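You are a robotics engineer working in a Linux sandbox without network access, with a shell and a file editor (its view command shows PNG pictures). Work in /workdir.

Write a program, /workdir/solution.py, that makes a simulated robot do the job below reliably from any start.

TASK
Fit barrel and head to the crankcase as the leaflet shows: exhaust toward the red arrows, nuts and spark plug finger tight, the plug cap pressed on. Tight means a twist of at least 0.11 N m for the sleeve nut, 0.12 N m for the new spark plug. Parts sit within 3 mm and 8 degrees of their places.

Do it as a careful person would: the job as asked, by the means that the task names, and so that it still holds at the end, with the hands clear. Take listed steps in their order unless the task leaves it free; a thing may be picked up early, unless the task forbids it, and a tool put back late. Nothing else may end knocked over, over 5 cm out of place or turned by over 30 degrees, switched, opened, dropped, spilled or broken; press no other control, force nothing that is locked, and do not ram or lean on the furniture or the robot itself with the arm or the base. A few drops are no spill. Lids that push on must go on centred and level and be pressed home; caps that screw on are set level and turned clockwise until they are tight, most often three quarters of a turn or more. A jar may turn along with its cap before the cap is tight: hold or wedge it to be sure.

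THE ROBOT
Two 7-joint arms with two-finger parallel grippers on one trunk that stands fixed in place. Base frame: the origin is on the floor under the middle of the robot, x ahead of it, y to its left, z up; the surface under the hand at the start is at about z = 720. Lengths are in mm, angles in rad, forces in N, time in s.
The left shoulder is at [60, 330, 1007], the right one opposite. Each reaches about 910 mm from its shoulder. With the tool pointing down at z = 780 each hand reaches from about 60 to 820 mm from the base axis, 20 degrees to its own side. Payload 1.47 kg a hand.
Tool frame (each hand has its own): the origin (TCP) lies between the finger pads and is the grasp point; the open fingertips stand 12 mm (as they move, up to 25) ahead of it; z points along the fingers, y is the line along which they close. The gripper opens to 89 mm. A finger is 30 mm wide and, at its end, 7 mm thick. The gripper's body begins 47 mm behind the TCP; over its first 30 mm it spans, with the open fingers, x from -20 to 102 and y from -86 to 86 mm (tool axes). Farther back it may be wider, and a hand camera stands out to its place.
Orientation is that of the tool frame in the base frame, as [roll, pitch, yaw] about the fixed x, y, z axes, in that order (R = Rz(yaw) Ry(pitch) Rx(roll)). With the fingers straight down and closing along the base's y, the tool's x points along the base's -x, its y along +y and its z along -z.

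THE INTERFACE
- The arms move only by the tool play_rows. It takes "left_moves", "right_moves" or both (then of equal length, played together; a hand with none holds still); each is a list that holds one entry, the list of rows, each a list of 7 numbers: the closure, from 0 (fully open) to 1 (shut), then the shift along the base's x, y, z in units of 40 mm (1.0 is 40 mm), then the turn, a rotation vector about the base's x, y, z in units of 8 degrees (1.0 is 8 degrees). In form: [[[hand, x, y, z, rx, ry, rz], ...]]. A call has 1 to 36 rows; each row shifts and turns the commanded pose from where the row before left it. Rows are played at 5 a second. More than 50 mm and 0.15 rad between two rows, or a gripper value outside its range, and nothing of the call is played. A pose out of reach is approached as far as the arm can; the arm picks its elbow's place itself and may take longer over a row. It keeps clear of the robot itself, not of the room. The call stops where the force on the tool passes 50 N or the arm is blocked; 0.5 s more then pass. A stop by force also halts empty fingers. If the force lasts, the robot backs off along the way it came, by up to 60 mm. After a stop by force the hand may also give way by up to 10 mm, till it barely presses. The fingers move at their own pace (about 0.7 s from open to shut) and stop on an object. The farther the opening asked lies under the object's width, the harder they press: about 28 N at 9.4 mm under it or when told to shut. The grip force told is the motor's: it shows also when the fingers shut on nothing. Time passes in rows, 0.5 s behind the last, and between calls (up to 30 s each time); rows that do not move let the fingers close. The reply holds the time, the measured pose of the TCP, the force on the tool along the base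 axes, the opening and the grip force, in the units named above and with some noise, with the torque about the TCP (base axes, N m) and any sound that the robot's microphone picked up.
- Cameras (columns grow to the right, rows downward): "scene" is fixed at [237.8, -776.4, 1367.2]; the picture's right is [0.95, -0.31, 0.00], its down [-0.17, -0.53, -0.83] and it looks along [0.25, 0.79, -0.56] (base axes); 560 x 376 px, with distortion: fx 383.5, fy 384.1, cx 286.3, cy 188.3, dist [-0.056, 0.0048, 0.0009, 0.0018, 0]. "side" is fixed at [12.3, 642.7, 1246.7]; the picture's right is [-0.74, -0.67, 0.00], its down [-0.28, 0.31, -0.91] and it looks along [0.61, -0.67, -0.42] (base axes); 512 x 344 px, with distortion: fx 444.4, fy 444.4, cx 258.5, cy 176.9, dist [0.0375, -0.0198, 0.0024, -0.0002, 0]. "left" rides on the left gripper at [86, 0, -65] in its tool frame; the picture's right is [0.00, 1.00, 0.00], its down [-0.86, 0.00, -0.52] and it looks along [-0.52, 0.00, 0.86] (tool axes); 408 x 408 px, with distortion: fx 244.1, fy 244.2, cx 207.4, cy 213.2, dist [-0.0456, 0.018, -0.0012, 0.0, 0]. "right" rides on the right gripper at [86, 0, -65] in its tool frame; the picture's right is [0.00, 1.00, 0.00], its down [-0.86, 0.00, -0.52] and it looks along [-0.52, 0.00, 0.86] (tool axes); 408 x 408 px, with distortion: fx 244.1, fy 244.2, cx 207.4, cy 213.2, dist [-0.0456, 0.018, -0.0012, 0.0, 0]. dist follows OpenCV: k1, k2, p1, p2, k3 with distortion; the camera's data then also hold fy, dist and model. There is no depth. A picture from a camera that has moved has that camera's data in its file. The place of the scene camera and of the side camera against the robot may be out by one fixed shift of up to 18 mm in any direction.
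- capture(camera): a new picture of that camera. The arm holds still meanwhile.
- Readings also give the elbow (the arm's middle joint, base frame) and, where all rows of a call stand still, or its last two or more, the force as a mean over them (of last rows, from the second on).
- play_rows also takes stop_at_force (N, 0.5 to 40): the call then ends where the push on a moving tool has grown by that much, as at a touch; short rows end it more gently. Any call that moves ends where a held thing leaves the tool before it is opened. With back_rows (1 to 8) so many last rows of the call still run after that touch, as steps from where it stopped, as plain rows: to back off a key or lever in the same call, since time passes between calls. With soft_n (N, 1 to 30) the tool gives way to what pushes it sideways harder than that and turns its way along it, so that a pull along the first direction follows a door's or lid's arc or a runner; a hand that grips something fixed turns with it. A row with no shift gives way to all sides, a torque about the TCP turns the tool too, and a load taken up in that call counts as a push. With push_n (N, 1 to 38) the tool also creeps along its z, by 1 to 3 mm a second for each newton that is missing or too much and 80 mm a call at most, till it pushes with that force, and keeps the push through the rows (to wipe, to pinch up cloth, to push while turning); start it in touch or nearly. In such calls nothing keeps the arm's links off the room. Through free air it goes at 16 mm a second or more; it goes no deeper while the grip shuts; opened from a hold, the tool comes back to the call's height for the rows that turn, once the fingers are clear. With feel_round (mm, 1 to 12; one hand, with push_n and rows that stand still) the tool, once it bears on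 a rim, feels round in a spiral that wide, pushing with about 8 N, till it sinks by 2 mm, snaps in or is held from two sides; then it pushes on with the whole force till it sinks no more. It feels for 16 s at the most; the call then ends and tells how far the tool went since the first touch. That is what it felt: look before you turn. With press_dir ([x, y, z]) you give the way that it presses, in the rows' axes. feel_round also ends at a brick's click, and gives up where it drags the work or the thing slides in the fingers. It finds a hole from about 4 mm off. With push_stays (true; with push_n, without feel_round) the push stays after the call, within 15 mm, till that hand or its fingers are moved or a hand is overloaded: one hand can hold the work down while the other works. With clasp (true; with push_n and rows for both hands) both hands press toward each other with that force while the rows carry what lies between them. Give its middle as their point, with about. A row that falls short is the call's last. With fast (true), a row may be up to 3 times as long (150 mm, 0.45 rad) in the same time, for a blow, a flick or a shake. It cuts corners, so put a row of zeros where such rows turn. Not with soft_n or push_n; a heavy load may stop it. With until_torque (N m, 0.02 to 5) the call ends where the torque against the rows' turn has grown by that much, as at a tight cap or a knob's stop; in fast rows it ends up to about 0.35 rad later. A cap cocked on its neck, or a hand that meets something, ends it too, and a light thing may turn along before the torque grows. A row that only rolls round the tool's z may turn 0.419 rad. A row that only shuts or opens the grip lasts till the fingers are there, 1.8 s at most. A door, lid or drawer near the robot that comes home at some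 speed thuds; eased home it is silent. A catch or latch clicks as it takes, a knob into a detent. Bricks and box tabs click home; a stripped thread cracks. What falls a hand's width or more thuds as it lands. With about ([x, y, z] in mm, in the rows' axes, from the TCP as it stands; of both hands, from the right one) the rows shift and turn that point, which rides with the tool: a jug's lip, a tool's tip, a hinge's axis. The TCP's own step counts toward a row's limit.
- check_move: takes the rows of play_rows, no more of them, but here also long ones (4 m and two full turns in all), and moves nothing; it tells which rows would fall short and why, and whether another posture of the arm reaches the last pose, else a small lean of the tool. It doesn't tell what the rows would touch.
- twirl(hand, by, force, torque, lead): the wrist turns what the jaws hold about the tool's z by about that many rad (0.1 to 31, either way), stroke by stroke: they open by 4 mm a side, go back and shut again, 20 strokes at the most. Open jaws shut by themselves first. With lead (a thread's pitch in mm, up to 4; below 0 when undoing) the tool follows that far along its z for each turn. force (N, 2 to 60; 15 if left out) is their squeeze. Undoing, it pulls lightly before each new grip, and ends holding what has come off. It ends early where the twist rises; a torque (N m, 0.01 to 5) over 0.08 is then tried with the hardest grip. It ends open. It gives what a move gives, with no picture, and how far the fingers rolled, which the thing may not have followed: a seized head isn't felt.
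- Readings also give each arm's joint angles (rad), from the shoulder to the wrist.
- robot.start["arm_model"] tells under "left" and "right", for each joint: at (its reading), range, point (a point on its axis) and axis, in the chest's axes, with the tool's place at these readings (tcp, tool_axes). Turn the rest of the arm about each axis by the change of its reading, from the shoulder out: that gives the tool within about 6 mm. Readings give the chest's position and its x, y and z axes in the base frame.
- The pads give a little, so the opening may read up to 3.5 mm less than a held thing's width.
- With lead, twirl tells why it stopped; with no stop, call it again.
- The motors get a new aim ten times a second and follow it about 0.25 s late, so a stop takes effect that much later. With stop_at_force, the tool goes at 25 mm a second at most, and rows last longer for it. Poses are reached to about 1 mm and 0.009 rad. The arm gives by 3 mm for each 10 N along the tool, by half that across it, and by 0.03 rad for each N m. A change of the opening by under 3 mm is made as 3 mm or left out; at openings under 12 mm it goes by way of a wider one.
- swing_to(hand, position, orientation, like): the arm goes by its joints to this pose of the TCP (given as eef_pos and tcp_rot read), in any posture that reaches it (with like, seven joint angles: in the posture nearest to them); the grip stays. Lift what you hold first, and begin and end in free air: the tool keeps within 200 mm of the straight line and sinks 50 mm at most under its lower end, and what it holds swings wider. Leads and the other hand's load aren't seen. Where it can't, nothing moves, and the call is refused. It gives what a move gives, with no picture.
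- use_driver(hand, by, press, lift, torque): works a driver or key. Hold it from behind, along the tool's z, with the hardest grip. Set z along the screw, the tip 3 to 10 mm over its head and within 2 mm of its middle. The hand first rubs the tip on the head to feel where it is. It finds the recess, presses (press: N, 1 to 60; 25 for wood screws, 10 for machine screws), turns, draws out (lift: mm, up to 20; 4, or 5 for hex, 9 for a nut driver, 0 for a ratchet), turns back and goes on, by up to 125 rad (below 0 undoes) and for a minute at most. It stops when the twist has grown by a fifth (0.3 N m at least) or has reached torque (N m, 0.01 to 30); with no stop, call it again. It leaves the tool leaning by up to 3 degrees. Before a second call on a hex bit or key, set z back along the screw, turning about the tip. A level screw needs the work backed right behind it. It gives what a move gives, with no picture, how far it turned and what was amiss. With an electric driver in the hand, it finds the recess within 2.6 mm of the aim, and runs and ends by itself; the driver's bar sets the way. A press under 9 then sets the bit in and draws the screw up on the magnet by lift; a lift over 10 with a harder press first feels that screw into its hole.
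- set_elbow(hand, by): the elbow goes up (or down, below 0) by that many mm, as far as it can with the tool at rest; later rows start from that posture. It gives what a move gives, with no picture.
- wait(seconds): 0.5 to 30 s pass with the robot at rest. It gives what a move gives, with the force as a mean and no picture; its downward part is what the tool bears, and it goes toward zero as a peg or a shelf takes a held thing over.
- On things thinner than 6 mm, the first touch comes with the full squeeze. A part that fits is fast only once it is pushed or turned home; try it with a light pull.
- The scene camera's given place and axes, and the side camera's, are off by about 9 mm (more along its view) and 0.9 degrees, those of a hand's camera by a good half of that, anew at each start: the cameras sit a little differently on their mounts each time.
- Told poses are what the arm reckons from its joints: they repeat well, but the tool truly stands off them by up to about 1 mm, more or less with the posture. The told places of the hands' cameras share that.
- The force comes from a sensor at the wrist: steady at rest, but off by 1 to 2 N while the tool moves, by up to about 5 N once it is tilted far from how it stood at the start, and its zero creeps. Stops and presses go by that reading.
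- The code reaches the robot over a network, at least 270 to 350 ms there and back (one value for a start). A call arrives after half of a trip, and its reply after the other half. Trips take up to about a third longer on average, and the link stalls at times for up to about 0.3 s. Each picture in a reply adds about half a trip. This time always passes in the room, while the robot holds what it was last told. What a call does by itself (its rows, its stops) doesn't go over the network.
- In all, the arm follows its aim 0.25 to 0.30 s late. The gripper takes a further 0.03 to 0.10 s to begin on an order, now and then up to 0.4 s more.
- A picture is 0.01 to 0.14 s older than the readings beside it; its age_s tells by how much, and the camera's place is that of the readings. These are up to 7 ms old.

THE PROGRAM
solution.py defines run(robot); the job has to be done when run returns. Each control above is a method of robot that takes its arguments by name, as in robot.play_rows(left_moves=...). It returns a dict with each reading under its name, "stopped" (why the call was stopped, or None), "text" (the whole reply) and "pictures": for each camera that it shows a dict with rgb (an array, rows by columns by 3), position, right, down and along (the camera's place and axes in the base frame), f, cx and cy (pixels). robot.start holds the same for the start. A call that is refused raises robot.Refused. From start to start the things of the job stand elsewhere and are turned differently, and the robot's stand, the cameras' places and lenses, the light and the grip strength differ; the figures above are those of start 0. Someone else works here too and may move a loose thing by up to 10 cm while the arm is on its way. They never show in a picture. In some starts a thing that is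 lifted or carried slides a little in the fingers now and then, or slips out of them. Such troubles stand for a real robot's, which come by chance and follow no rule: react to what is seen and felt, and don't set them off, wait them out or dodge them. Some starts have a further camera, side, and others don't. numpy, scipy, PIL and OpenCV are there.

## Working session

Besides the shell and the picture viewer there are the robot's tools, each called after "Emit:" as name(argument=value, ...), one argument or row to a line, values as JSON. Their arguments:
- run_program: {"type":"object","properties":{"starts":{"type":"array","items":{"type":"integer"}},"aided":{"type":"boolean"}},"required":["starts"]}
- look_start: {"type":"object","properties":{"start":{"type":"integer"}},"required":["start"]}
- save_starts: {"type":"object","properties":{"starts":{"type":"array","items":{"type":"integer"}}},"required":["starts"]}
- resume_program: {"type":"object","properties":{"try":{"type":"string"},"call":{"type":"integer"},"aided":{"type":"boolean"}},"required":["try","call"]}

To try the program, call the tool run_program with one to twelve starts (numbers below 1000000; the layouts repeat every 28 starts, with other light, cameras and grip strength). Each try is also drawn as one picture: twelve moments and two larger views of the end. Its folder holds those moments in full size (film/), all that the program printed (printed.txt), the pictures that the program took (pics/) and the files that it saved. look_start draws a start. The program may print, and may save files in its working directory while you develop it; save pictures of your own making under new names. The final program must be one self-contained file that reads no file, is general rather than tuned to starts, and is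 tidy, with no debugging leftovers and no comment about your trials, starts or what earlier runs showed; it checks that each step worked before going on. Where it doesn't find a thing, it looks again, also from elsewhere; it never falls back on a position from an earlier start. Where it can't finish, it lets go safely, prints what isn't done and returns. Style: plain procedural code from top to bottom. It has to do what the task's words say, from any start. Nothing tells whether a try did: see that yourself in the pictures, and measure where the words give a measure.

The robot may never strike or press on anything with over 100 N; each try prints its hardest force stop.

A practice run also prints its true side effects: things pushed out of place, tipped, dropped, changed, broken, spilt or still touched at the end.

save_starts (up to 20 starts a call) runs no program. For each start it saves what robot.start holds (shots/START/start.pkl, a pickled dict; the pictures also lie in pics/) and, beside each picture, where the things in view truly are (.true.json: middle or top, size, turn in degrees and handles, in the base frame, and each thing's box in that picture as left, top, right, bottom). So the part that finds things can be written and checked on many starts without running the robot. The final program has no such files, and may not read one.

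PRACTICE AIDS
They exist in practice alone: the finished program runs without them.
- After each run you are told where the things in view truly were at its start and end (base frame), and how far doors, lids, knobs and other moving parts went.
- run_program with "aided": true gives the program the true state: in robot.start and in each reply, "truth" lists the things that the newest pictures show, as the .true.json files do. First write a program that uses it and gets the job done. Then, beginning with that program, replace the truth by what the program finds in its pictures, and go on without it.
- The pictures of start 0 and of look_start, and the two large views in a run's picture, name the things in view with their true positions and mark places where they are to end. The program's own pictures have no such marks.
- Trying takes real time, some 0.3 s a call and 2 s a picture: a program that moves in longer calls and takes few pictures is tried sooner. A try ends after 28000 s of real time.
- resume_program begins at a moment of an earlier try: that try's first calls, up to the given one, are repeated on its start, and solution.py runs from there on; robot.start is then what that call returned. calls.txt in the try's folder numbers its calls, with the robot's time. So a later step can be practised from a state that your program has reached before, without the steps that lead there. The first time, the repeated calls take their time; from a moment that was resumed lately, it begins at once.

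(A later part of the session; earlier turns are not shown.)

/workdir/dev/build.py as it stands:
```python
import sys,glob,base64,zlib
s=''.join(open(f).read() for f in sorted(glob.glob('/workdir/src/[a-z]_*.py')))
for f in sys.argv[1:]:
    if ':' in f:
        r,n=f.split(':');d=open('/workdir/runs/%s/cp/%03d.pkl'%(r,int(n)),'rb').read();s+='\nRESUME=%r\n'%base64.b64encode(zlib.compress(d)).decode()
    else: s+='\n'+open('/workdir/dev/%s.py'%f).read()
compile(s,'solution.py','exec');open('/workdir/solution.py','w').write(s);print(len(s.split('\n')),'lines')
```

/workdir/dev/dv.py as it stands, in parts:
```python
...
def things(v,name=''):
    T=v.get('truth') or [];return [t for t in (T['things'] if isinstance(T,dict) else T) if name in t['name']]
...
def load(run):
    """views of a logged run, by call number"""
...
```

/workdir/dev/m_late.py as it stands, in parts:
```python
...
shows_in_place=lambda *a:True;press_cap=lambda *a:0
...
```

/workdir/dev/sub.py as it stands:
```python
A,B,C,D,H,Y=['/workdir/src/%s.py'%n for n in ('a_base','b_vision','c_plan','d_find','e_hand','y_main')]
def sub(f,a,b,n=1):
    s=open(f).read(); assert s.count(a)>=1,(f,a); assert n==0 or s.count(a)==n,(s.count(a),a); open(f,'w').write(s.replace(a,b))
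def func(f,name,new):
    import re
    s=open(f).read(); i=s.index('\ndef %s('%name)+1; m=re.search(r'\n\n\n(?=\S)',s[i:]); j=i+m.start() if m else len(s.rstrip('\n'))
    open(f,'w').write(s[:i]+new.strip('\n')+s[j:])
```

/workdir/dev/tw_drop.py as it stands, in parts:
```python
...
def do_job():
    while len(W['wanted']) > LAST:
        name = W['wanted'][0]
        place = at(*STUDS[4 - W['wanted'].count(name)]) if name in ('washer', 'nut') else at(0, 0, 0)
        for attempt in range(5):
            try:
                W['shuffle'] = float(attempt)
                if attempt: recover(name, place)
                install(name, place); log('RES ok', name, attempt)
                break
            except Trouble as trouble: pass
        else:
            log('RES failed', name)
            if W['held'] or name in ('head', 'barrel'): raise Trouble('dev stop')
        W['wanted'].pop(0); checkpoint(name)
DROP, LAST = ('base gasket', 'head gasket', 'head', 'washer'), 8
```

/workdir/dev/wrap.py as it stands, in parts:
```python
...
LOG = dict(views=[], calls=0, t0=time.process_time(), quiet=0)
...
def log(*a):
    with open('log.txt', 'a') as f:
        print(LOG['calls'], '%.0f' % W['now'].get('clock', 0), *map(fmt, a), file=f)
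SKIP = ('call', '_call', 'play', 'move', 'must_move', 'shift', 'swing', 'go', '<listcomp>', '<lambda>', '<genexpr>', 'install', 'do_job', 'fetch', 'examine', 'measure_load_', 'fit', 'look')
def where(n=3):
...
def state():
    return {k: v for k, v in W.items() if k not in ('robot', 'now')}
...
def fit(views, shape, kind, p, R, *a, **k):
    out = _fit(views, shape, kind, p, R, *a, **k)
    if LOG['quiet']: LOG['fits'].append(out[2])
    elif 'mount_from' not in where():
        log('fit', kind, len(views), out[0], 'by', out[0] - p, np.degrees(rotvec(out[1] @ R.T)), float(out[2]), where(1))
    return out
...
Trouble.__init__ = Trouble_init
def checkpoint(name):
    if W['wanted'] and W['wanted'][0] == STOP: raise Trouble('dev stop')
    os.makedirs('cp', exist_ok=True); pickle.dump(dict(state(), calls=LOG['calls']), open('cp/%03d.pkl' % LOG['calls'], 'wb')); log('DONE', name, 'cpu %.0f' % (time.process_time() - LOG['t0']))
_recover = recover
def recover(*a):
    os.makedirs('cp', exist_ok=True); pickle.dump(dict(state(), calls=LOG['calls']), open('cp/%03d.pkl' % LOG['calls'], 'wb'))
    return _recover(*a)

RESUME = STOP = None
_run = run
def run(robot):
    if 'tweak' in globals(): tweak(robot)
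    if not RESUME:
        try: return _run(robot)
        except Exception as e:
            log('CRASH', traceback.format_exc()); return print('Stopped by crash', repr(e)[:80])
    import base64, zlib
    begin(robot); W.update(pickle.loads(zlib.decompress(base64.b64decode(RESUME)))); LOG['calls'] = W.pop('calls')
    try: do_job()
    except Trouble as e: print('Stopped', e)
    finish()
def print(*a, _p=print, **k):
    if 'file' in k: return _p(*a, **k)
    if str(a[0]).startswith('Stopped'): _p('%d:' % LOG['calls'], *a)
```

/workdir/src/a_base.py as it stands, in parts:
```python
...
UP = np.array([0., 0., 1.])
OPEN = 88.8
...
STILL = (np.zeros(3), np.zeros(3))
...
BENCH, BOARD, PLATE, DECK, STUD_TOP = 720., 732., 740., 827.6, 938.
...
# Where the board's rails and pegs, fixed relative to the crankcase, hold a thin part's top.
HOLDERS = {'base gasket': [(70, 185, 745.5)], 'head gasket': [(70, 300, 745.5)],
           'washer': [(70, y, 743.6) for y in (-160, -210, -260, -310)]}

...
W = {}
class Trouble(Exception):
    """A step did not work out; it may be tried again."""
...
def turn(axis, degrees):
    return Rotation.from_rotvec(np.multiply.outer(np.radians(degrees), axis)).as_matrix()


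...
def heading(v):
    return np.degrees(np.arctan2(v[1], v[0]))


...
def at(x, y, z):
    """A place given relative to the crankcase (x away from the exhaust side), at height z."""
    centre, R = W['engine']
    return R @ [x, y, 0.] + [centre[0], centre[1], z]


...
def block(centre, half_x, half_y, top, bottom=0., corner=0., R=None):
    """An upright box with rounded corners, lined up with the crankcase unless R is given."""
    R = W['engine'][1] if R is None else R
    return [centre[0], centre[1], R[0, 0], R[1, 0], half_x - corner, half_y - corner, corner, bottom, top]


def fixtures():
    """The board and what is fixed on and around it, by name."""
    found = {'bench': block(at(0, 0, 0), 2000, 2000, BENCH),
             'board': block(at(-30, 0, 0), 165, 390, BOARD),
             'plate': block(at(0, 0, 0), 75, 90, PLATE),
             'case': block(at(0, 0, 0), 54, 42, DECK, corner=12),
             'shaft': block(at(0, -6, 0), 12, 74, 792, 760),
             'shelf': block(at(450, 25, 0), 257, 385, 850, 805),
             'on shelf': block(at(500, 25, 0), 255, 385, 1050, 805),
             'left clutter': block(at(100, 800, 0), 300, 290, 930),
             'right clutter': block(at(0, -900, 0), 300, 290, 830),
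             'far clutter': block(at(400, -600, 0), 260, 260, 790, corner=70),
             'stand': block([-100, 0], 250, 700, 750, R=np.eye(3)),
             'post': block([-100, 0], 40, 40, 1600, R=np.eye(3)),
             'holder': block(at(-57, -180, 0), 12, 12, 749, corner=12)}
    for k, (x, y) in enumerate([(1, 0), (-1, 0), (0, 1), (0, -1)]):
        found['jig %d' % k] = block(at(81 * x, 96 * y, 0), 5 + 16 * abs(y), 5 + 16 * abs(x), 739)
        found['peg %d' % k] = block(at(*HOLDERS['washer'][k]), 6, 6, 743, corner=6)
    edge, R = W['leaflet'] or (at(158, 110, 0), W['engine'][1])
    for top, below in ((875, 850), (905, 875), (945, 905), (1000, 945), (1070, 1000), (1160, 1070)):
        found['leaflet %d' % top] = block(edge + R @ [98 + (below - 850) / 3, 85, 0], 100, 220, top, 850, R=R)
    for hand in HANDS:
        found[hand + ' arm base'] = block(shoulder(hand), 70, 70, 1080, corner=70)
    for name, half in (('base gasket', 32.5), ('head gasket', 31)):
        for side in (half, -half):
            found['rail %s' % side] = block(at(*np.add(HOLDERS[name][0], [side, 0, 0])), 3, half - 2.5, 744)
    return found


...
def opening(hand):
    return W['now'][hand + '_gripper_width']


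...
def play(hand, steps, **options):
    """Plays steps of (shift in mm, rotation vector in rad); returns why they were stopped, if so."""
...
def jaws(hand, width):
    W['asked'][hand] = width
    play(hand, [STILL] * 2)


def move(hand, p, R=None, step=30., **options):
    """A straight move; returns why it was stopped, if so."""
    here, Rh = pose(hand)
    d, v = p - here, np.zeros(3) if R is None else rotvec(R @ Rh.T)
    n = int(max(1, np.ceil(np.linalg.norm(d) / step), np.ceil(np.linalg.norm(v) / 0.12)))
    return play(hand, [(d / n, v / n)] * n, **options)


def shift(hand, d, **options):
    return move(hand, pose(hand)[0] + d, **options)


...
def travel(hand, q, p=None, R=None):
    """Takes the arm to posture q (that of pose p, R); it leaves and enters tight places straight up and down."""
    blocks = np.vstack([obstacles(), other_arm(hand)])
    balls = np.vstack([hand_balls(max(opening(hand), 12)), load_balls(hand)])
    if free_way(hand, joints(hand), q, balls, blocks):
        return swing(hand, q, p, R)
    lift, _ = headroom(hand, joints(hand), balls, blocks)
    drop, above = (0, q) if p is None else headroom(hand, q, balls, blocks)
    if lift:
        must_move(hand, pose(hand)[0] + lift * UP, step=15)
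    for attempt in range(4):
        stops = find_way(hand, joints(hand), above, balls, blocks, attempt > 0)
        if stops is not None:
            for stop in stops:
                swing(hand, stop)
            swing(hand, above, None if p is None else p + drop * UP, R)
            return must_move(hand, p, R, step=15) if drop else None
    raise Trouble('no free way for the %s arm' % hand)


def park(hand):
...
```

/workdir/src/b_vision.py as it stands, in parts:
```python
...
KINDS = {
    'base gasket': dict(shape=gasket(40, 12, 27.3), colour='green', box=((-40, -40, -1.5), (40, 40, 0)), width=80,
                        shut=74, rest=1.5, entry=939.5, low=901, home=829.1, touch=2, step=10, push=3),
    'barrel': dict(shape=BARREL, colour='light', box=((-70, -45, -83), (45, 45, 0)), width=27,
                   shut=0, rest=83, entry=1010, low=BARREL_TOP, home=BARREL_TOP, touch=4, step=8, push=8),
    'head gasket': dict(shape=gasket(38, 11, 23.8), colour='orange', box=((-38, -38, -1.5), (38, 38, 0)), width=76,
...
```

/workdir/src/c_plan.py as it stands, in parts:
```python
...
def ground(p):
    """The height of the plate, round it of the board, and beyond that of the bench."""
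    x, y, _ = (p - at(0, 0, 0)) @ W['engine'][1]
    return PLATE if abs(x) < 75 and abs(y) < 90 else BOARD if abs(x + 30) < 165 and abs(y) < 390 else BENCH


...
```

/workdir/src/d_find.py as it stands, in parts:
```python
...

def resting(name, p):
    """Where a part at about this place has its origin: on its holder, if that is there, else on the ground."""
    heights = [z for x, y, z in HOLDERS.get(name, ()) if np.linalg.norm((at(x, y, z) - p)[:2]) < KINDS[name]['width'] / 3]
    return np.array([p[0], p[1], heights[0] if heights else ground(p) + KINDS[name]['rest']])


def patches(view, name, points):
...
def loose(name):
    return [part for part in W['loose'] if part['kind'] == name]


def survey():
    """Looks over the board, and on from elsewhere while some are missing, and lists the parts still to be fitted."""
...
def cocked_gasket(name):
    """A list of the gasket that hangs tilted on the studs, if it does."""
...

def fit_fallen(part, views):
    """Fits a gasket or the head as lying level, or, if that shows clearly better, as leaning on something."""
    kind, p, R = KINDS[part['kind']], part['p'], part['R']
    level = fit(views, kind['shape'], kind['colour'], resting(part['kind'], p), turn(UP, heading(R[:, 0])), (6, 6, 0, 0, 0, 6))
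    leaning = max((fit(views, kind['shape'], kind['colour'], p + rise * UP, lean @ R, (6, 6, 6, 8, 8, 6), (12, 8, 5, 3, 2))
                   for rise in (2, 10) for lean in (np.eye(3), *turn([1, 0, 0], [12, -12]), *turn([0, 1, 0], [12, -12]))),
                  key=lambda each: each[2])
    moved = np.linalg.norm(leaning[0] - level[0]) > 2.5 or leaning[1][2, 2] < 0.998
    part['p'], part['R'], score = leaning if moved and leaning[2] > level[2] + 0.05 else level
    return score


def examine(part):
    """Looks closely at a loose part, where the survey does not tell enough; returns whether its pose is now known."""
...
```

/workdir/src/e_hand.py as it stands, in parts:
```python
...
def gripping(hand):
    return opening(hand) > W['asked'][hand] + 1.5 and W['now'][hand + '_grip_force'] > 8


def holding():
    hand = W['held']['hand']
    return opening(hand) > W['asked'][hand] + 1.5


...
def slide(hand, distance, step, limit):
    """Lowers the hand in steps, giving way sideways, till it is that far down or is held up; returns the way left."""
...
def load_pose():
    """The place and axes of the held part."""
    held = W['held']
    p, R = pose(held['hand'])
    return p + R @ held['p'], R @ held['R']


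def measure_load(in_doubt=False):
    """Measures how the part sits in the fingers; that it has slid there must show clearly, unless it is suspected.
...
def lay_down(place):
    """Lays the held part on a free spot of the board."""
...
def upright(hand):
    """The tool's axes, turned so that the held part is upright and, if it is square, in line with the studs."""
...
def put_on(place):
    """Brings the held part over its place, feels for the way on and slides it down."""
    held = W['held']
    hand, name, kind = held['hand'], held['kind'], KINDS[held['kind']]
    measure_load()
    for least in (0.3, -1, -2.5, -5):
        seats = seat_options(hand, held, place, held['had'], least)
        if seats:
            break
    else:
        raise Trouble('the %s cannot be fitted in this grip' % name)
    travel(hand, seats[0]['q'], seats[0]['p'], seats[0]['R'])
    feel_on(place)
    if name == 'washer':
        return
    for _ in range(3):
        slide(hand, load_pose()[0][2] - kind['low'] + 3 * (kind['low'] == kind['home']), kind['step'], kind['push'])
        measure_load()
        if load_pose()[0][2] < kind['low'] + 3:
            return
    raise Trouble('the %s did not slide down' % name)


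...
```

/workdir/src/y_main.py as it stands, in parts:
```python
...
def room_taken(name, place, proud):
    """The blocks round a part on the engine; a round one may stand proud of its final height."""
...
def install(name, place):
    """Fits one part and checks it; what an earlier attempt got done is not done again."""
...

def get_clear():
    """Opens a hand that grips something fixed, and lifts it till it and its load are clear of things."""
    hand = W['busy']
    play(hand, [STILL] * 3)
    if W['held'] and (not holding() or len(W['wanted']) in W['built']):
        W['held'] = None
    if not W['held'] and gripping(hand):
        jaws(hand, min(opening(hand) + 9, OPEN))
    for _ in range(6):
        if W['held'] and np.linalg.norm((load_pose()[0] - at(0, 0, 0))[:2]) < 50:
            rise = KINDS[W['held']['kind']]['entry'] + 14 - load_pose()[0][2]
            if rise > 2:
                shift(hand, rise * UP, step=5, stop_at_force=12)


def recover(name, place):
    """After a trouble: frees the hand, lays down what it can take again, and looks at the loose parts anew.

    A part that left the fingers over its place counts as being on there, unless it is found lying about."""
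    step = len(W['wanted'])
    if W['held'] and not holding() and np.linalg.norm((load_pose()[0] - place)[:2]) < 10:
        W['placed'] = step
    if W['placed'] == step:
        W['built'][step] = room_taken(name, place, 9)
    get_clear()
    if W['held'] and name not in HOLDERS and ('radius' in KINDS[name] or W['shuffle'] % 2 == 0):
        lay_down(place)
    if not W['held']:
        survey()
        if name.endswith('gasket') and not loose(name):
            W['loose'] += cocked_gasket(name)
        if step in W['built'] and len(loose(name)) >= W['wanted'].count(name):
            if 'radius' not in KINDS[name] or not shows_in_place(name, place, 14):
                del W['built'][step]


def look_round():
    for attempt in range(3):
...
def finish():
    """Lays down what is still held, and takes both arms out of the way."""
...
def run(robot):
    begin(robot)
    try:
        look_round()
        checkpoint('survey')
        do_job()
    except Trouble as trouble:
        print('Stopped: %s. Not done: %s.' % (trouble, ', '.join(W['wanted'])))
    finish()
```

```bash
cd /workdir; cat > dev/x_fallen.py <<'E'
exec(open('/workdir/dev/dv.py').read())
for d in sorted(glob.glob('runs/037_*')):
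    V=load(os.path.basename(d)); ks=sorted(V)
    for a,b in zip(ks,ks[1:]):
        va,vb=V[a],V[b]
        if not(va['where'].startswith('look_at') and vb['where']==va['where'] and 'survey' not in va['where'] and 'examine' not in va['where'] and 'shows' not in va['where'] and 'calib' not in va['where'] and 'find_eng' not in va['where'] and 'cocked' not in va['where']): continue
        name=va['wanted'][0]
        if 'gasket' not in name and name!='head': continue
        parts=[p for p in va['loose'] if p['kind']==name]
        if not parts: continue
        part=parts[0]; W['engine']=va['engine']; kind=KINDS[name]; p,R=part['p'],part['R']; views=[va,vb]
        t=[t for t in things(va,name) if ('gasket' in t['name'])==('gasket' in name)]
        if not t: continue
        t=t[0]; c=np.array(t['centre'])
        level = fit(views, kind['shape'], kind['colour'], resting(part['kind'], p), turn(UP, heading(R[:, 0])), (6, 6, 0, 0, 0, 6))
        leaning = max((fit(views, kind['shape'], kind['colour'], p + rise * UP, lean @ R, (6, 6, 6, 8, 8, 6), (12, 8, 5, 3, 2))
                   for rise in (2, 10) for lean in (np.eye(3), *turn([1, 0, 0], [12, -12]), *turn([0, 1, 0], [12, -12]))),key=lambda each: each[2])
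        print(d[-3:],a,name,va['hand'][0]+vb['hand'][0],'true',np.round((c-at(0,0,0))@W['engine'][1]),t['tilt'],'| level',np.round(level[0]-c,1),'%.2f'%level[2],'| lean',np.round(leaning[0]-c,1),'%.0f %.2f'%(np.degrees(np.arccos(leaning[1][2,2])),leaning[2]),'base %.0f'%np.linalg.norm(va['place']-vb['place']))
E
python dev/x_fallen.py
```

```text
280 82 base gasket rr true [ 57. 121. 745.] 3 | level [ -2.5   7.3 -11.5] 0.04 | lean [-0.8 -1.   1.5] 2 0.74 base 130
280 196 head gasket ll true [ 74. 262. 742.] 14 | level [-0.7  1.7 -8.5] 0.27 | lean [0.1 1.8 2.3] 14 0.56 base 95
280 270 head ll true [  4. 158. 758.] 9 | level [ -1.2  -0.2 -26. ] 0.26 | lean [  4.    1.3 -17.2] 10 0.63 base 95
282 73 base gasket ll true [ 70. 185. 745.] 0 | level [-0.5  0.5  0.5] 0.67 | lean [-0.5  0.5  0.1] 1 0.70 base 100
282 207 head gasket ll true [ 75. 247. 745.] 0 | level [ -3.4   0.7 -11.5] 0.15 | lean [-0.2 -0.5  1.7] 0 0.60 base 146
282 285 head rl true [-28. 221. 751.] 0 | level [ -0.9   0.2 -19. ] 0.73 | lean [ -0.9   0.2 -18.8] 0 0.77 base 127
282 306 head ll true [-71. 258. 751.] 0 | level [ -0.5  -0.4 -19. ] 0.60 | lean [ -0.6  -0.3 -17.7] 0 0.72 base 101
284 79 base gasket ll true [ 61. 138. 741.] 12 | level [-0.8  0.9 -7.5] 0.36 | lean [-0.5  0.4 -0.1] 12 0.83 base 105
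284 266 head gasket ll true [ 71. 300. 745.] 0 | level [0.4 0.2 0.5] 0.27 | lean [ 1.  -0.1  4.1] 1 0.37 base 67
284 284 head gasket ll true [ 71. 300. 745.] 0 | level [ 0.5 -0.   0.5] 0.28 | lean [-1.9  0.7 -9. ] 10 0.40 base 65
284 304 head gasket ll true [ 71. 300. 745.] 0 | level [ 0.  -0.4  0.5] 0.27 | lean [ 0.7 -0.3  3. ] 1 0.36 base 133
284 363 head ll true [-135.  284.  751.] 0 | level [  0.1  -0.3 -19. ] 0.59 | lean [ -0.   -0.5 -19.1] 1 0.58 base 149
284 408 head rl true [-23. 111. 758.] 8 | level [  2.2   0.4 -26. ] 0.19 | lean [  0.   -3.3 -17.8] 8 0.45 base 147
284 433 head ll true [-116.  207.  751.] 0 | level [  0.2  -0.2 -19. ] 0.58 | lean [  0.3  -0.1 -19.2] 0 0.58 base 143
285 73 base gasket ll true [ 59. 126. 744.] 3 | level [ -0.2   0.2 -10.5] 0.20 | lean [1.  0.5 1.4] 2 0.99 base 129
285 228 head gasket ll true [ 69. 234. 741.] 11 | level [ 1.1  0.6 -7.5] 0.31 | lean [ 0.7  1.4 -0. ] 7 0.50 base 127
285 305 head ll true [ -9. 180. 758.] 7 | level [  0.1  -1.  -26. ] 0.25 | lean [  3.    0.  -19.2] 7 0.69 base 129
286 73 base gasket ll true [ 56. 117. 744.] 3 | level [  2.1  -4.7 -10.5] 0.17 | lean [-0.3 -0.1  1.1] 3 1.00 base 150
286 193 head gasket ll true [ 69. 300. 745.] 0 | level [ 0.5 -0.2  0.5] 0.29 | lean [0.8 0.1 1.2] 7 0.42 base 125
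286 220 head gasket ll true [ 69. 300. 745.] 0 | level [-0.1 -0.6  0.5] 0.26 | lean [ 0.1 -0.9 -2.4] 4 0.44 base 117
286 293 head ll true [-79. 333. 751.] 0 | level [ -0.   -0.6 -19. ] 0.81 | lean [  0.2  -0.6 -18.1] 0 0.83 base 129
288 93 base gasket rr true [ 61. 113. 739.] 9 | level [-0.7 -2.2 -5.5] 0.29 | lean [-0.4 -0.9  1.1] 10 0.73 base 114
294 76 base gasket ll true [ 71. 183. 745.] 0 | level [0.1 0.8 0.5] 0.78 | lean [0.1 0.7 0.1] 0 0.85 base 147
294 203 head gasket ll true [ 55. 133. 740.] 9 | level [-0.7 -0.7 -6.5] 0.34 | lean [0.8 0.1 1.6] 9 0.68 base 136
294 232 head gasket ll true [ 55. 133. 740.] 9 | level [-0.5 -0.8 -6.5] 0.32 | lean [ 0.9 -0.4  1.6] 9 0.68 base 143
294 262 head gasket ll true [ 55. 133. 740.] 9 | level [ 0.6 -1.1 -6.5] 0.26 | lean [ 1.2 -0.2  2.4] 10 0.54 base 93
294 288 head gasket ll true [ 55. 133. 740.] 9 | level [-0.6 -0.8 -6.5] 0.33 | lean [ 1.2 -1.   0.1] 11 0.51 base 101
294 332 head ll true [ -2. 268. 758.] 8 | level [ -1.2  -0.3 -26. ] 0.25 | lean [  2.8  -0.4 -18.3] 8 0.73 base 97
296 74 base gasket ll true [ 56.  92. 741.] 10 | level [-1.  -0.3  0.5] 0.60 | lean [-0.9  0.1 -0.7] 8 0.96 base 52
296 248 head gasket ll true [ 75. 246. 745.] 0 | level [ -4.8  -0.2 -11.5] 0.21 | lean [ 0.2 -0.9  1.6] 4 0.43 base 156
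296 272 head gasket ll true [ 75. 246. 745.] 0 | level [ -4.2   2.1 -11.5] 0.27 | lean [-1.3  0.3 -1.1] 3 0.43 base 151
296 348 head ll true [ -8. 258. 751.] 0 | level [ -1.   -0.6 -19. ] 0.71 | lean [ -0.5  -0.3 -18.1] 0 0.70 base 150
297 68 base gasket rl true [ 53. 110. 740.] 8 | level [ 0.2 -0.4 -6.5] 0.34 | lean [ 0.9 -0.7  1.4] 9 0.90 base 96
297 188 head gasket ll true [ 68. 193. 745.] 0 | level [ -1.8   1.2 -11.5] 0.24 | lean [-0.6 -0.6 -1.4] 3 0.46 base 103
297 207 head gasket ll true [ 68. 193. 745.] 0 | level [ -1.5   1.5 -11.5] 0.21 | lean [-0.2 -0.1 -1.1] 2 0.52 base 103
297 281 head ll true [-13. 219. 757.] 8 | level [ -1.6  -1.5 -25. ] 0.28 | lean [  2.5  -0.8 -18. ] 8 0.74 base 124
298 84 base gasket ll true [ 69. 184. 745.] 0 | level [0.3 0.1 0.5] 0.91 | lean [0.2 0.2 0.2] 1 0.92 base 137
298 205 head gasket ll true [ 52.  85. 745.] 4 | level [-0.1 -0.5 -3.5] 0.51 | lean [-0.1 -0.1 -0.9] 2 0.56 base 96
298 223 head gasket ll true [ 52.  85. 745.] 4 | level [-0.6 -0.6 -3.5] 0.48 | lean [-0.4 -0.1  1.6] 4 0.57 base 48
298 243 head gasket rr true [ 52.  85. 745.] 4 | level [ 0.3  1.1 -3.5] 0.31 | lean [0.2 1.8 0.9] 3 0.39 base 98
298 260 head gasket rl true [ 52.  85. 745.] 4 | level [ 0.   0.7 -3.5] 0.33 | lean [0.9 1.1 3.9] 1 0.52 base 106
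298 296 head ll true [  0. 224. 758.] 9 | level [ -1.8  -0.4 -26. ] 0.32 | lean [  2.7   0.  -18.4] 9 0.83 base 98
301 91 base gasket rl true [ 56. 119. 744.] 2 | level [ -2.2  -1.3 -10.5] 0.20 | lean [-0.   0.1  1.5] 2 0.69 base 123
301 223 head gasket ll true [ 69. 186. 745.] 0 | level [ -3.8   1.3 -11.5] 0.21 | lean [-1.9 -0.2 -3.7] 5 0.37 base 149
301 245 head gasket ll true [ 69. 186. 745.] 0 | level [ -2.8  -0.5 -11.5] 0.20 | lean [ 1.3 -0.1  3.6] 1 0.47 base 131
301 319 head ll true [ -6. 149. 758.] 8 | level [ -1.8   0.1 -26. ] 0.33 | lean [  1.6  -0.5 -19.4] 7 0.75 base 105
301 374 head ll true [-114.  299.  751.] 0 | level [  0.7   1.1 -19. ] 0.64 | lean [  0.8   1.1 -19.4] 0 0.67 base 96
306 69 base gasket ll true [ 60. 132. 740.] 9 | level [-0.8 -1.3 -6.5] 0.34 | lean [-0.4 -0.8  0.9] 9 0.98 base 118
306 195 head gasket ll true [ 71. 253. 741.] 12 | level [-1.7  0.1 -7.5] 0.36 | lean [-0.9 -0.5  1.3] 12 0.51 base 98
306 261 head ll true [-24. 237. 751.] 0 | level [ -0.1  -0.2 -19. ] 0.73 | lean [ -0.   -0.3 -18.1] 0 0.80 base 98
306 279 head ll true [-60. 314. 751.] 0 | level [  1.   -0.7 -19. ] 0.32 | lean [  0.6  -0.2 -16.5] 0 0.77 base 109
```

```bash
cd /workdir; python - <<'E'
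s=open('dev/x_fallen.py').read()
s=s.replace("name!='head': continue","True: continue")
s=s.replace("        print(d[-3:]","        rail=fit(views, kind['shape'], kind['colour'], leaning[0]*[1,1,0]+745.5*UP, turn(UP, heading(leaning[1][:, 0])), (6, 6, 0, 0, 0, 6))\n        print('rail %s %.2f'%(np.round(rail[0]-c,1),rail[2]),d[-3:]")
s=s.replace("'| level',np.round(level[0]-c,1),'%.2f'%level[2],","'%.2f'%level[2],").replace(",'base %.0f'%np.linalg.norm(va['place']-vb['place'])","")
open('dev/x_fallen2.py','w').write(s)
E
python dev/x_fallen2.py
```

```text
rail [-0.8 -1.1  0.5] 0.61 280 82 base gasket rr true [ 57. 121. 745.] 3 0.04 | lean [-0.8 -1.   1.5] 2 0.74
rail [0.1 1.9 3.5] 0.23 280 196 head gasket ll true [ 74. 262. 742.] 14 0.27 | lean [0.1 1.8 2.3] 14 0.56
rail [-0.5  0.5  0.5] 0.67 282 73 base gasket ll true [ 70. 185. 745.] 0 0.67 | lean [-0.5  0.5  0.1] 1 0.70
rail [-0.3 -0.6  0.5] 0.60 282 207 head gasket ll true [ 75. 247. 745.] 0 0.15 | lean [-0.2 -0.5  1.7] 0 0.60
rail [-0.6 -0.1  4.5] 0.43 284 79 base gasket ll true [ 61. 138. 741.] 12 0.36 | lean [-0.5  0.4 -0.1] 12 0.83
rail [ 0.3 -0.   0.5] 0.25 284 266 head gasket ll true [ 71. 300. 745.] 0 0.27 | lean [ 1.  -0.1  4.1] 1 0.37
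rail [0.4 0.  0.5] 0.28 284 284 head gasket ll true [ 71. 300. 745.] 0 0.28 | lean [-1.9  0.7 -9. ] 10 0.40
rail [ 0.1 -0.4  0.5] 0.26 284 304 head gasket ll true [ 71. 300. 745.] 0 0.27 | lean [ 0.7 -0.3  3. ] 1 0.36
rail [0.9 0.6 1.5] 0.79 285 73 base gasket ll true [ 59. 126. 744.] 3 0.20 | lean [1.  0.5 1.4] 2 0.99
rail [0.7 1.5 4.5] 0.26 285 228 head gasket ll true [ 69. 234. 741.] 11 0.31 | lean [ 0.7  1.4 -0. ] 7 0.50
rail [-0.3 -0.2  1.5] 0.70 286 73 base gasket ll true [ 56. 117. 744.] 3 0.17 | lean [-0.3 -0.1  1.1] 3 1.00
rail [ 0.5 -0.2  0.5] 0.30 286 193 head gasket ll true [ 69. 300. 745.] 0 0.29 | lean [0.8 0.1 1.2] 7 0.42
rail [-0.1 -0.6  0.5] 0.25 286 220 head gasket ll true [ 69. 300. 745.] 0 0.26 | lean [ 0.1 -0.9 -2.4] 4 0.44
rail [-0.2 -0.5  6.5] 0.44 288 93 base gasket rr true [ 61. 113. 739.] 9 0.29 | lean [-0.4 -0.9  1.1] 10 0.73
rail [0.1 0.8 0.5] 0.78 294 76 base gasket ll true [ 71. 183. 745.] 0 0.78 | lean [0.1 0.7 0.1] 0 0.85
rail [1.4 0.  5.5] 0.38 294 203 head gasket ll true [ 55. 133. 740.] 9 0.34 | lean [0.8 0.1 1.6] 9 0.68
rail [ 1.5 -0.5  5.5] 0.34 294 232 head gasket ll true [ 55. 133. 740.] 9 0.32 | lean [ 0.9 -0.4  1.6] 9 0.68
rail [1.3 1.  5.5] 0.26 294 262 head gasket ll true [ 55. 133. 740.] 9 0.26 | lean [ 1.2 -0.2  2.4] 10 0.54
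rail [ 2.1 -0.   5.5] 0.29 294 288 head gasket ll true [ 55. 133. 740.] 9 0.33 | lean [ 1.2 -1.   0.1] 11 0.51
rail [-0.8  0.3  4.5] 0.50 296 74 base gasket ll true [ 56.  92. 741.] 10 0.60 | lean [-0.9  0.1 -0.7] 8 0.96
rail [-0.1 -1.1  0.5] 0.35 296 248 head gasket ll true [ 75. 246. 745.] 0 0.21 | lean [ 0.2 -0.9  1.6] 4 0.43
rail [-1.6  0.   0.5] 0.45 296 272 head gasket ll true [ 75. 246. 745.] 0 0.27 | lean [-1.3  0.3 -1.1] 3 0.43
rail [ 1.1 -0.7  5.5] 0.47 297 68 base gasket rl true [ 53. 110. 740.] 8 0.34 | lean [ 0.9 -0.7  1.4] 9 0.90
rail [-0.1 -0.5  0.5] 0.34 297 188 head gasket ll true [ 68. 193. 745.] 0 0.24 | lean [-0.6 -0.6 -1.4] 3 0.46
rail [-0.1 -0.   0.5] 0.45 297 207 head gasket ll true [ 68. 193. 745.] 0 0.21 | lean [-0.2 -0.1 -1.1] 2 0.52
rail [0.3 0.1 0.5] 0.91 298 84 base gasket ll true [ 69. 184. 745.] 0 0.91 | lean [0.2 0.2 0.2] 1 0.92
rail [0.1 0.6 0.5] 0.46 298 205 head gasket ll true [ 52.  85. 745.] 4 0.51 | lean [-0.1 -0.1 -0.9] 2 0.56
rail [-0.   0.1  0.5] 0.53 298 223 head gasket ll true [ 52.  85. 745.] 4 0.48 | lean [-0.4 -0.1  1.6] 4 0.57
rail [0.4 2.  0.5] 0.36 298 243 head gasket rr true [ 52.  85. 745.] 4 0.31 | lean [0.2 1.8 0.9] 3 0.39
rail [0.8 0.7 0.5] 0.35 298 260 head gasket rl true [ 52.  85. 745.] 4 0.33 | lean [0.9 1.1 3.9] 1 0.52
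rail [-0.   0.3  1.5] 0.64 301 91 base gasket rl true [ 56. 119. 744.] 2 0.20 | lean [-0.   0.1  1.5] 2 0.69
rail [0.5 0.1 0.5] 0.25 301 223 head gasket ll true [ 69. 186. 745.] 0 0.21 | lean [-1.9 -0.2 -3.7] 5 0.37
rail [ 1.  -0.4  0.5] 0.39 301 245 head gasket ll true [ 69. 186. 745.] 0 0.20 | lean [ 1.3 -0.1  3.6] 1 0.47
rail [ 0.3 -0.7  5.5] 0.44 306 69 base gasket ll true [ 60. 132. 740.] 9 0.34 | lean [-0.4 -0.8  0.9] 9 0.98
rail [-0.7 -0.1  4.5] 0.29 306 195 head gasket ll true [ 71. 253. 741.] 12 0.36 | lean [-0.9 -0.5  1.3] 12 0.51
```

```bash
cd /workdir; cp -r src /tmp/src_037; python - <<'E'
exec(open('dev/sub.py').read())
func(D,'resting','''
def resting(name, p):
    """Where a part at about this place has its origin: on the rails or a peg, if it is thin and there, else on the ground."""
    heights = [z for x, y, z in HOLDERS.get(name, ()) if np.linalg.norm((at(x, y, z) - p)[:2]) < KINDS[name]['width'] / 3]
    return np.array([p[0], p[1], heights[0] if heights else ground(p) + KINDS[name]['rest']])
''')
sub(A,"""HOLDERS = {'base gasket': [(70, 185, 745.5)], 'head gasket': [(70, 300, 745.5)],
           'washer': [(70, y, 743.6) for y in (-160, -210, -260, -310)]}""",
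"""RAILS = [(70, y, 745.5) for y in range(115, 330, 10)]
HOLDERS = {'base gasket': RAILS, 'head gasket': RAILS, 'washer': [(70, y, 743.6) for y in (-160, -210, -260, -310)]}""")
sub(A,"""    for name, half in (('base gasket', 32.5), ('head gasket', 31)):
        for side in (half, -half):
            found['rail %s' % side] = block(at(*np.add(HOLDERS[name][0], [side, 0, 0])), 3, half - 2.5, 744)""",
"""    for y, half in ((185, 32.5), (300, 31)):
        for side in (half, -half):
            found['rail %s' % side] = block(at(70 + side, y, 0), 3, half - 2.5, 744)""")
func(D,'fit_fallen','''
def fit_fallen(part, views):
    """Fits a gasket or the head as lying level, or, if that shows clearly better, as leaning on something."""
    kind, p, R = KINDS[part['kind']], part['p'], part['R']
    p, R, score = max((fit(views, kind['shape'], kind['colour'], p + rise * UP, lean @ R, (6, 6, 6, 8, 8, 6), (12, 8, 5, 3, 2))
                       for rise in (BOARD + kind['rest'] + np.array([2, 10]) - p[2])
                       for lean in (np.eye(3), *turn([1, 0, 0], [12, -12]), *turn([0, 1, 0], [12, -12]))),
                      key=lambda each: each[2])
    level = fit(views, kind['shape'], kind['colour'], resting(part['kind'], p), turn(UP, heading(R[:, 0])), (6, 6, 0, 0, 0, 6))
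    moved = np.linalg.norm(p - level[0]) > 2.5 or R[2, 2] < 0.998
    part['p'], part['R'] = (p, R) if moved and score > level[2] + (0.19 if level[0][2] > PLATE + 4 else 0.05) else level[:2]
    return max(score, level[2])
''')
sub(H,"""    for _ in range(3):
        slide(hand, load_pose()[0][2] - kind['low'] + 3 * (kind['low'] == kind['home']), kind['step'], kind['push'])
        measure_load()
        if load_pose()[0][2] < kind['low'] + 3:
            return
    raise Trouble('the %s did not slide down' % name)""",
"""    for attempt in range(4):
        if attempt:
            aim, R = load_pose()[0] + 2.5 * UP + W['dice'].normal(0, [0.3, 0.3, 0]), upright(hand)
            move(hand, aim - R @ held['p'], R, step=1)
        slide(hand, load_pose()[0][2] - kind['low'] + 3 * (kind['low'] == kind['home']), kind['step'],
              kind['push'] * (1 + attempt / 4))
        measure_load()
        if load_pose()[0][2] < kind['low'] + 3:
            return
    raise Trouble('the %s did not slide down' % name)""")
sub(H,'''"""Brings the held part over its place, feels for the way on and slides it down."""''','''"""Brings the held part over its place, feels for the way on and slides it down; if it binds, it is set level again."""''')
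func(Y,'get_clear','''
def over_engine():
    """Whether the held part is so low over the engine that it may be on the studs or the plug."""
    p = load_pose()[0]
    return np.linalg.norm((p - at(0, 0, 0))[:2]) < 50 and p[2] < KINDS[W['held']['kind']]['entry'] + 12


def get_clear():
    """Opens a hand that grips something fixed, and lifts its load off the engine; one that will not come is left there."""
    hand = W['busy']
    play(hand, [STILL] * 3)
    if len(W['wanted']) in W['built']:
        W['held'] = None
    for force in (12, 12, 18, 18, 26, 26):
        if W['held'] and holding() and over_engine():
            rise = KINDS[W['held']['kind']]['entry'] + 14 - load_pose()[0][2]
            shift(hand, rise * UP, step=5, stop_at_force=force)
    if W['held'] and (over_engine() or not holding()):
        W['held'] = None
    if not W['held'] and gripping(hand):
        jaws(hand, min(opening(hand) + 9, OPEN))
''')
func(Y,'recover','''
def recover(name, place):
    """After a trouble: frees the hand, lays down what it can take again, and looks at the loose parts anew.

    A part that left the fingers over its place counts as being on there, unless it is found lying about."""
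    step = len(W['wanted'])
    over_place = W['held'] and np.linalg.norm((load_pose()[0] - place)[:2]) < 10
    get_clear()
    if over_place and not W['held']:
        W['placed'] = step
    if W['placed'] == step:
        W['built'][step] = room_taken(name, place, 9)
    if W['held'] and name not in HOLDERS and ('radius' in KINDS[name] or W['shuffle'] % 2 == 0):
        lay_down(place)
    if not W['held']:
        survey()
        if name.endswith('gasket') and not loose(name):
            W['loose'] += cocked_gasket(name)
        if step in W['built'] and len(loose(name)) >= W['wanted'].count(name):
            if 'radius' not in KINDS[name] or not shows_in_place(name, place, 14):
                del W['built'][step]
''')
sub(Y,"""        W['wanted'].pop(0)
        checkpoint(name)
""","""        W['wanted'].pop(0)
""")
sub(Y,"        checkpoint('survey')\n","")
sub(Y,"""                install(name, place)
                break
            except Trouble as trouble:""","""                install(name, place)
                break
            except (Trouble, ValueError, IndexError) as trouble:""")
E
grep -n "checkpoint" src/*.py; cat dev/smoke.py dev/m_late.py | head -70
```

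```text
"""runs the built solution.py on the kinematic mock (pictures are those of the start): catches early crashes"""
import os,sys,tempfile
G={};exec(open('/workdir/solution.py').read(),G);exec(open('/workdir/dev/mock.py').read())
os.chdir(tempfile.mkdtemp());G['run'](Mock(G,0))
if os.path.exists('log.txt'): os.system("grep -E 'TROUBLE|CRASH|Error' log.txt | cut -c1-120 | tail -5; wc -l log.txt")
exec(open('/workdir/dev/dv.py').read())
exec(open('/workdir/dev/mock.py').read())
exec(open('/workdir/dev/wrap.py').read().replace("open('log.txt', 'a')","open('/tmp/log.txt', 'a')").replace("open('views.pkl', 'wb')","open('/tmp/views.pkl', 'wb')"))
from builtins import print
open('/tmp/log.txt','w')
V=load('024_start0');m=Mock(globals(),0);begin(m)
def restore(c):
    W.update(pickle.load(open('/workdir/runs/024_start0/cp/%03d.pkl'%c,'rb')));W['heard']='';W['built']={};place_engine(*W['engine'])
    all_=['base gasket', 'barrel', 'head gasket', 'head'] + ['washer'] * 4 + ['nut'] * 4 + ['plug', 'cap']
    for k,n in enumerate(all_[:14-len(W['wanted'])]): W['built'][14-k]=room_taken(n,at(*STUDS[k%4]) if n in('nut','washer') else at(0,0,0),0)
real=look_at
for c,n,k in ((80,'base gasket',0),(263,'barrel',0),(300,'head gasket',0),(334,'head',0),(391,'washer',0),(334,'washer',1),(512,'washer',3),(627,'nut',0),(699,'nut',1),(783,'nut',2),(627,'nut',3),(993,'plug',0),(860,'plug',0),(1103,'cap',0),(993,'cap',0)):
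    restore(c);look_at=lambda *a,**k:V[c]
    print(c,n,shows_in_place(n,at(*STUDS[k]) if n in('nut','washer') else at(0,0,0)),end='; ')
look_at=real
restore(993);W['built'][1]=room_taken('cap',at(0,0,0),2)
for h in HANDS: m.put(h,W['home'][h],*[x[0] for x in forward(h,W['home'][h][None])[:2]])
W['now']=m.r
try: press_cap(at(0,0,0))
except Trouble as e: print(e)
W['built'].pop(1)
m.width=lambda h:0
restore(860);W['built'][2]=room_taken('plug',at(0,0,0),9);m.width=lambda h:21
try: screw_in('plug',at(0,0,0))
except Trouble as e: print(e)
W['built'].pop(2)
restore(993);m.width=lambda h:20
W['loose']=[dict(kind='cap',p=np.array([419,40,742.]),R=lying(185))]
g=plan_fitting(W['loose'][0],at(0,0,0));h=g['hand'];go(h,g['q'],g['p']+24*UP,g['R'],30);jaws(h,8)
W['held']=dict(in_tool(g['p'],g['R'],W['loose'].pop()),hand=h,had=np.eye(3))
shows_in_place=lambda *a:True;press_cap=lambda *a:0
install('cap',at(0,0,0));finish();print('ok')
restore(334);m.width=lambda h:16.8;W['held']=dict(kind='washer',p=np.array([0,0,20.]),R=np.diag([1.,-1,-1]),hand=h,had=np.eye(3));W['asked'][h]=0
import inspect
m.put(h,W['home'][h],*[x[0] for x in forward(h,W['home'][h][None])[:2]]);W['now']=m.r
for k in ('washer','nut','head'):
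    W['held']['kind']=k;measure_load();measure_load(True)
print('ok2')
```

```bash
cd /workdir; python - <<'E'
exec(open('dev/sub.py').read())
sub(Y,"p[2] < KINDS[W['held']['kind']]['entry'] + 12","p[2] < KINDS[W['held']['kind']]['entry'] + 6")
sub(D,"""    p, R, score = max((fit(views, kind['shape'], kind['colour'], p + rise * UP, lean @ R, (6, 6, 6, 8, 8, 6), (12, 8, 5, 3, 2))
                       for rise in (BOARD + kind['rest'] + np.array([2, 10]) - p[2])
                       for lean in (np.eye(3), *turn([1, 0, 0], [12, -12]), *turn([0, 1, 0], [12, -12]))),
                      key=lambda each: each[2])
""","""    leans = (np.eye(3), *turn([1, 0, 0], [12, -12]), *turn([0, 1, 0], [12, -12]))
    p, R, score = max((fit(views, kind['shape'], kind['colour'], p * [1, 1, 0] + (BOARD + kind['rest'] + rise) * UP, lean @ R,
                           (6, 6, 6, 8, 8, 6), (12, 8, 5, 3, 2)) for rise in (2, 10) for lean in leans),
                      key=lambda each: each[2])
""")
w='dev/wrap.py'
sub(w,"""def checkpoint(name):
    if W['wanted'] and W['wanted'][0] == STOP: raise Trouble('dev stop')
    os.makedirs('cp', exist_ok=True); pickle.dump(dict(state(), calls=LOG['calls']), open('cp/%03d.pkl' % LOG['calls'], 'wb')); log('DONE', name, 'cpu %.0f' % (time.process_time() - LOG['t0']))
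""","""class DevStop(Exception): pass
def checkpoint(name): pass
_install = install
def install(name, place):
    if name == STOP: raise DevStop()
    if not W['shuffle']:
        os.makedirs('cp', exist_ok=True); pickle.dump(dict(state(), calls=LOG['calls']), open('cp/%03d.pkl' % LOG['calls'], 'wb'))
    try: _install(name, place)
    except (ValueError, IndexError):
        log('CRASH caught', traceback.format_exc()); raise
    log('DONE', name, 'cpu %.0f' % (time.process_time() - LOG['t0']))
""")
sub(w,"""    return _recover(*a)
""","""    try: return _recover(*a)
    except (ValueError, IndexError):
        log('CRASH caught', traceback.format_exc()); raise
""")
sub(w,"""        try: return _run(robot)
""","""        try: return _run(robot)
        except DevStop: return finish()
""")
sub(w,"    except Trouble as e: print('Stopped', e)","    except (Trouble, DevStop) as e: print('Stopped', e)")
sub(w,"'<lambda>', '<genexpr>', 'install',","'<lambda>', '<genexpr>', 'install', '_install',")
open('dev/stop_hg.py','w').write("STOP = 'head gasket'\n")
open('dev/stop_w.py','w').write("STOP = 'washer'\n")
E
python dev/build.py wrap; python dev/smoke.py; python dev/m_late.py; ls runs/037_start288/cp runs/037_start296/cp runs/037_start301/cp; grep -E "DONE|TROUBLE" runs/037_start301/log.txt | cut -c1-90
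```

```text
2013 lines
33 46 TROUBLE the left camera could not be measured calibrate<find_engine<look_round
68 96 TROUBLE the left camera could not be measured calibrate<find_engine<look_round
130 188 TROUBLE the right camera could not be measured calibrate<find_engine<look_round
130 188 TROUBLE the work was not found look_round
159 log.txt
130: Stopped: the work was not found. Not done: base gasket, barrel, head gasket, head, washer, washer, washer, washer, nut, nut, nut, nut, plug, cap.
80 base gasket True; 263 barrel True; 300 head gasket True; 334 head True; 391 washer True; 334 washer False; 512 washer True; 627 nut True; 699 nut True; 783 nut True; 627 nut False; 993 plug True; 860 plug False; 1103 cap True; 993 cap False; the cap did not snap on
the plug did not get tight
ok
ok2
runs/037_start288/cp:
059.pkl
075.pkl
133.pkl
143.pkl
211.pkl
220.pkl
247.pkl

runs/037_start296/cp:
036.pkl
059.pkl
103.pkl
124.pkl
173.pkl
217.pkl
233.pkl
258.pkl
317.pkl
333.pkl
385.pkl
404.pkl
446.pkl
467.pkl
513.pkl

runs/037_start301/cp:
044.pkl
062.pkl
135.pkl
189.pkl
208.pkl
231.pkl
288.pkl
304.pkl
350.pkl
416.pkl
434.pkl
505.pkl
521.pkl
573.pkl
627.pkl
684.pkl
746.pkl
44 73 DONE survey cpu 12
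62 105 TROUBLE dropped on purpose travel<put_on
135 237 DONE base gasket cpu 30
189 328 DONE barrel cpu 31
208 358 TROUBLE dropped on purpose travel<put_on
231 399 TROUBLE the head gasket is not where it was take
288 490 DONE head gasket cpu 49
304 515 TROUBLE dropped on purpose travel<put_on
350 592 TROUBLE the head did not slide down put_on
416 714 DONE head cpu 71
434 744 TROUBLE dropped on purpose travel<put_on
505 856 DONE washer cpu 84
521 882 TROUBLE dropped on purpose travel<put_on
573 972 TROUBLE the fingers did not get hold of the washer take
627 1068 TROUBLE the fingers did not get hold of the washer take
684 1169 TROUBLE the fingers did not get hold of the washer take
746 1276 DONE washer cpu 126
```

```bash
cd /workdir; cat > dev/x_fallen3.py <<'E'
exec(open('/workdir/dev/dv.py').read())
for d in sorted(glob.glob('runs/037_*')):
    V=load(os.path.basename(d)); ks=sorted(V)
    for a,b in zip(ks,ks[1:]):
        va,vb=V[a],V[b]
        if not(va['where'].startswith('look_at') and vb['where']==va['where'] and not any(x in va['where'] for x in ('survey','examine','shows','calib','find_eng','cocked'))): continue
        name=va['wanted'][0]
        if 'gasket' not in name and name!='head': continue
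        parts=[p for p in va['loose'] if p['kind']==name]
        t=[t for t in things(va,name) if ('gasket' in t['name'])==('gasket' in name)]
        if not parts or not t: continue
        part=dict(parts[0]); W['engine']=va['engine']; t=t[0]; c=np.array(t['centre'])
        s=fit_fallen(part,[va,vb]); e=part['p']-c+(18.6*part['R'][:,2] if name=='head' else -0.75*UP); tl=np.degrees(np.arccos(part['R'][2,2]))
        if np.abs(e).max()>1.8 or abs(tl-t['tilt'])>2.5 or s<0.35: print(d[-3:],a,name,t['tilt'],np.round(e,1),'%.0f %.2f'%(tl,s))
E
python dev/x_fallen3.py
```

```text
280 82 base gasket 3 [-0.8 -1.1 -0.2] 0 0.74
284 304 head gasket 0 [ 0.  -0.4 -0.2] 0 0.31
285 73 base gasket 3 [0.9 0.6 0.8] 0 0.99
285 228 head gasket 11 [ 0.7  1.4 -0.8] 7 0.50
286 73 base gasket 3 [-0.3 -0.2  0.8] 0 1.00
286 220 head gasket 0 [ 0.1 -1.  -3.4] 5 0.45
298 205 head gasket 4 [-0.1 -0.5 -4.2] 0 0.57
298 260 head gasket 4 [0.9 1.1 3.1] 1 0.52
306 279 head 0 [ 0.7 -0.3  2.1] 0 0.77/workdir/dev/x_fallen3.py:13: RuntimeWarning: invalid value encountered in arccos
  s=fit_fallen(part,[va,vb]); e=part['p']-c+(18.6*part['R'][:,2] if name=='head' else -0.75*UP); tl=np.degrees(np.arccos(part['R'][2,2]))
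```

```bash
cd /workdir; cat > dev/tw_stuck.py <<'E'
_travel, _feel_on, FIRST = travel, feel_on, [1]
def travel(*a, **k):
    if not FIRST: return _travel(*a, **k)
def feel_on(place):
    if FIRST: return FIRST.pop()
    return _feel_on(place)
E
python dev/build.py wrap tw_stuck stop_hg 037_start288:211; grep -n "" runs/037_start288/calls.txt | sed -n '209,214p' | cut -c1-150
```

```text
2024 lines
209:209 360.0 s play_rows
210:210 361.7 s play_rows
211:211 362.1 s capture
212:212 363.8 s play_rows
213:213 365.3 s play_rows
214:214 366.8 s play_rows
```

Emit:
resume_program(
  try="037_start288",
  call=211,
  aided=true,
)

```text
start 288: the program ran to its end; ended at 395 s after 20 calls; force stops 0; side effects: none; picture: runs/038_start288/film.png
truly, at the start (base frame, mm): base gasket middle [563.0, 210.0, 745.0], turned -90.0 degrees; cylinder barrel middle [426.0, 205.0, 773.0], turned -90.0 degrees; head gasket middle [563.0, 325.0, 745.0], turned -90.0 degrees; finned head middle [384.0, 379.0, 751.0], turned 58.0 degrees; washer middle [563.0, -135.0, 743.0], turned -90.0 degrees; washer middle [563.0, -185.0, 743.0], turned -90.0 degrees; washer middle [563.0, -235.0, 743.0], turned -90.0 degrees; washer middle [563.0, -285.0, 743.0], turned -90.0 degrees; sleeve nut middle [363.0, -113.0, 739.0], turned 129.0 degrees; sleeve nut middle [501.0, -242.0, 739.0], turned 16.0 degrees; sleeve nut middle [330.0, -157.0, 739.0], turned 129.0 degrees; sleeve nut middle [465.0, -241.0, 739.0], turned 54.0 degrees; new spark plug middle [448.0, -351.0, 742.0], turned -140.0 degrees; plug cap middle [496.0, -161.0, 742.0], turned 106.0 degrees; crankcase middle [493.0, 25.0, 835.0], turned -90.0 degrees; leaflet middle [742.0, 215.0, 995.0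], turned -90.0 degrees
truly, at the end (base frame, mm): base gasket middle [494.0, 25.0, 829.0], turned -91.0 degrees; cylinder barrel middle [481.0, 25.0, 860.0], turned -91.0 degrees; head gasket middle [563.0, 325.0, 745.0], turned -90.0 degrees; finned head middle [384.0, 379.0, 751.0], turned 58.0 degrees; washer middle [563.0, -135.0, 743.0], turned -90.0 degrees; washer middle [563.0, -185.0, 743.0], turned -90.0 degrees; washer middle [563.0, -235.0, 743.0], turned -90.0 degrees; washer middle [563.0, -285.0, 743.0], turned -90.0 degrees; sleeve nut middle [363.0, -113.0, 739.0], turned 126.0 degrees; sleeve nut middle [501.0, -242.0, 739.0], turned 12.0 degrees; sleeve nut middle [330.0, -157.0, 739.0], turned 126.0 degrees; sleeve nut middle [465.0, -241.0, 739.0], turned 49.0 degrees; new spark plug middle [448.0, -351.0, 742.0], turned -139.0 degrees; plug cap middle [498.0, -160.0, 742.0], turned 20.0 degrees; clutch cover middle [456.0, -667.0, 740.0], turned -90.0 degrees; spark plug middle [641.0, 551.0, 926.0], turned -90.0 degrees
229: Stopped
```

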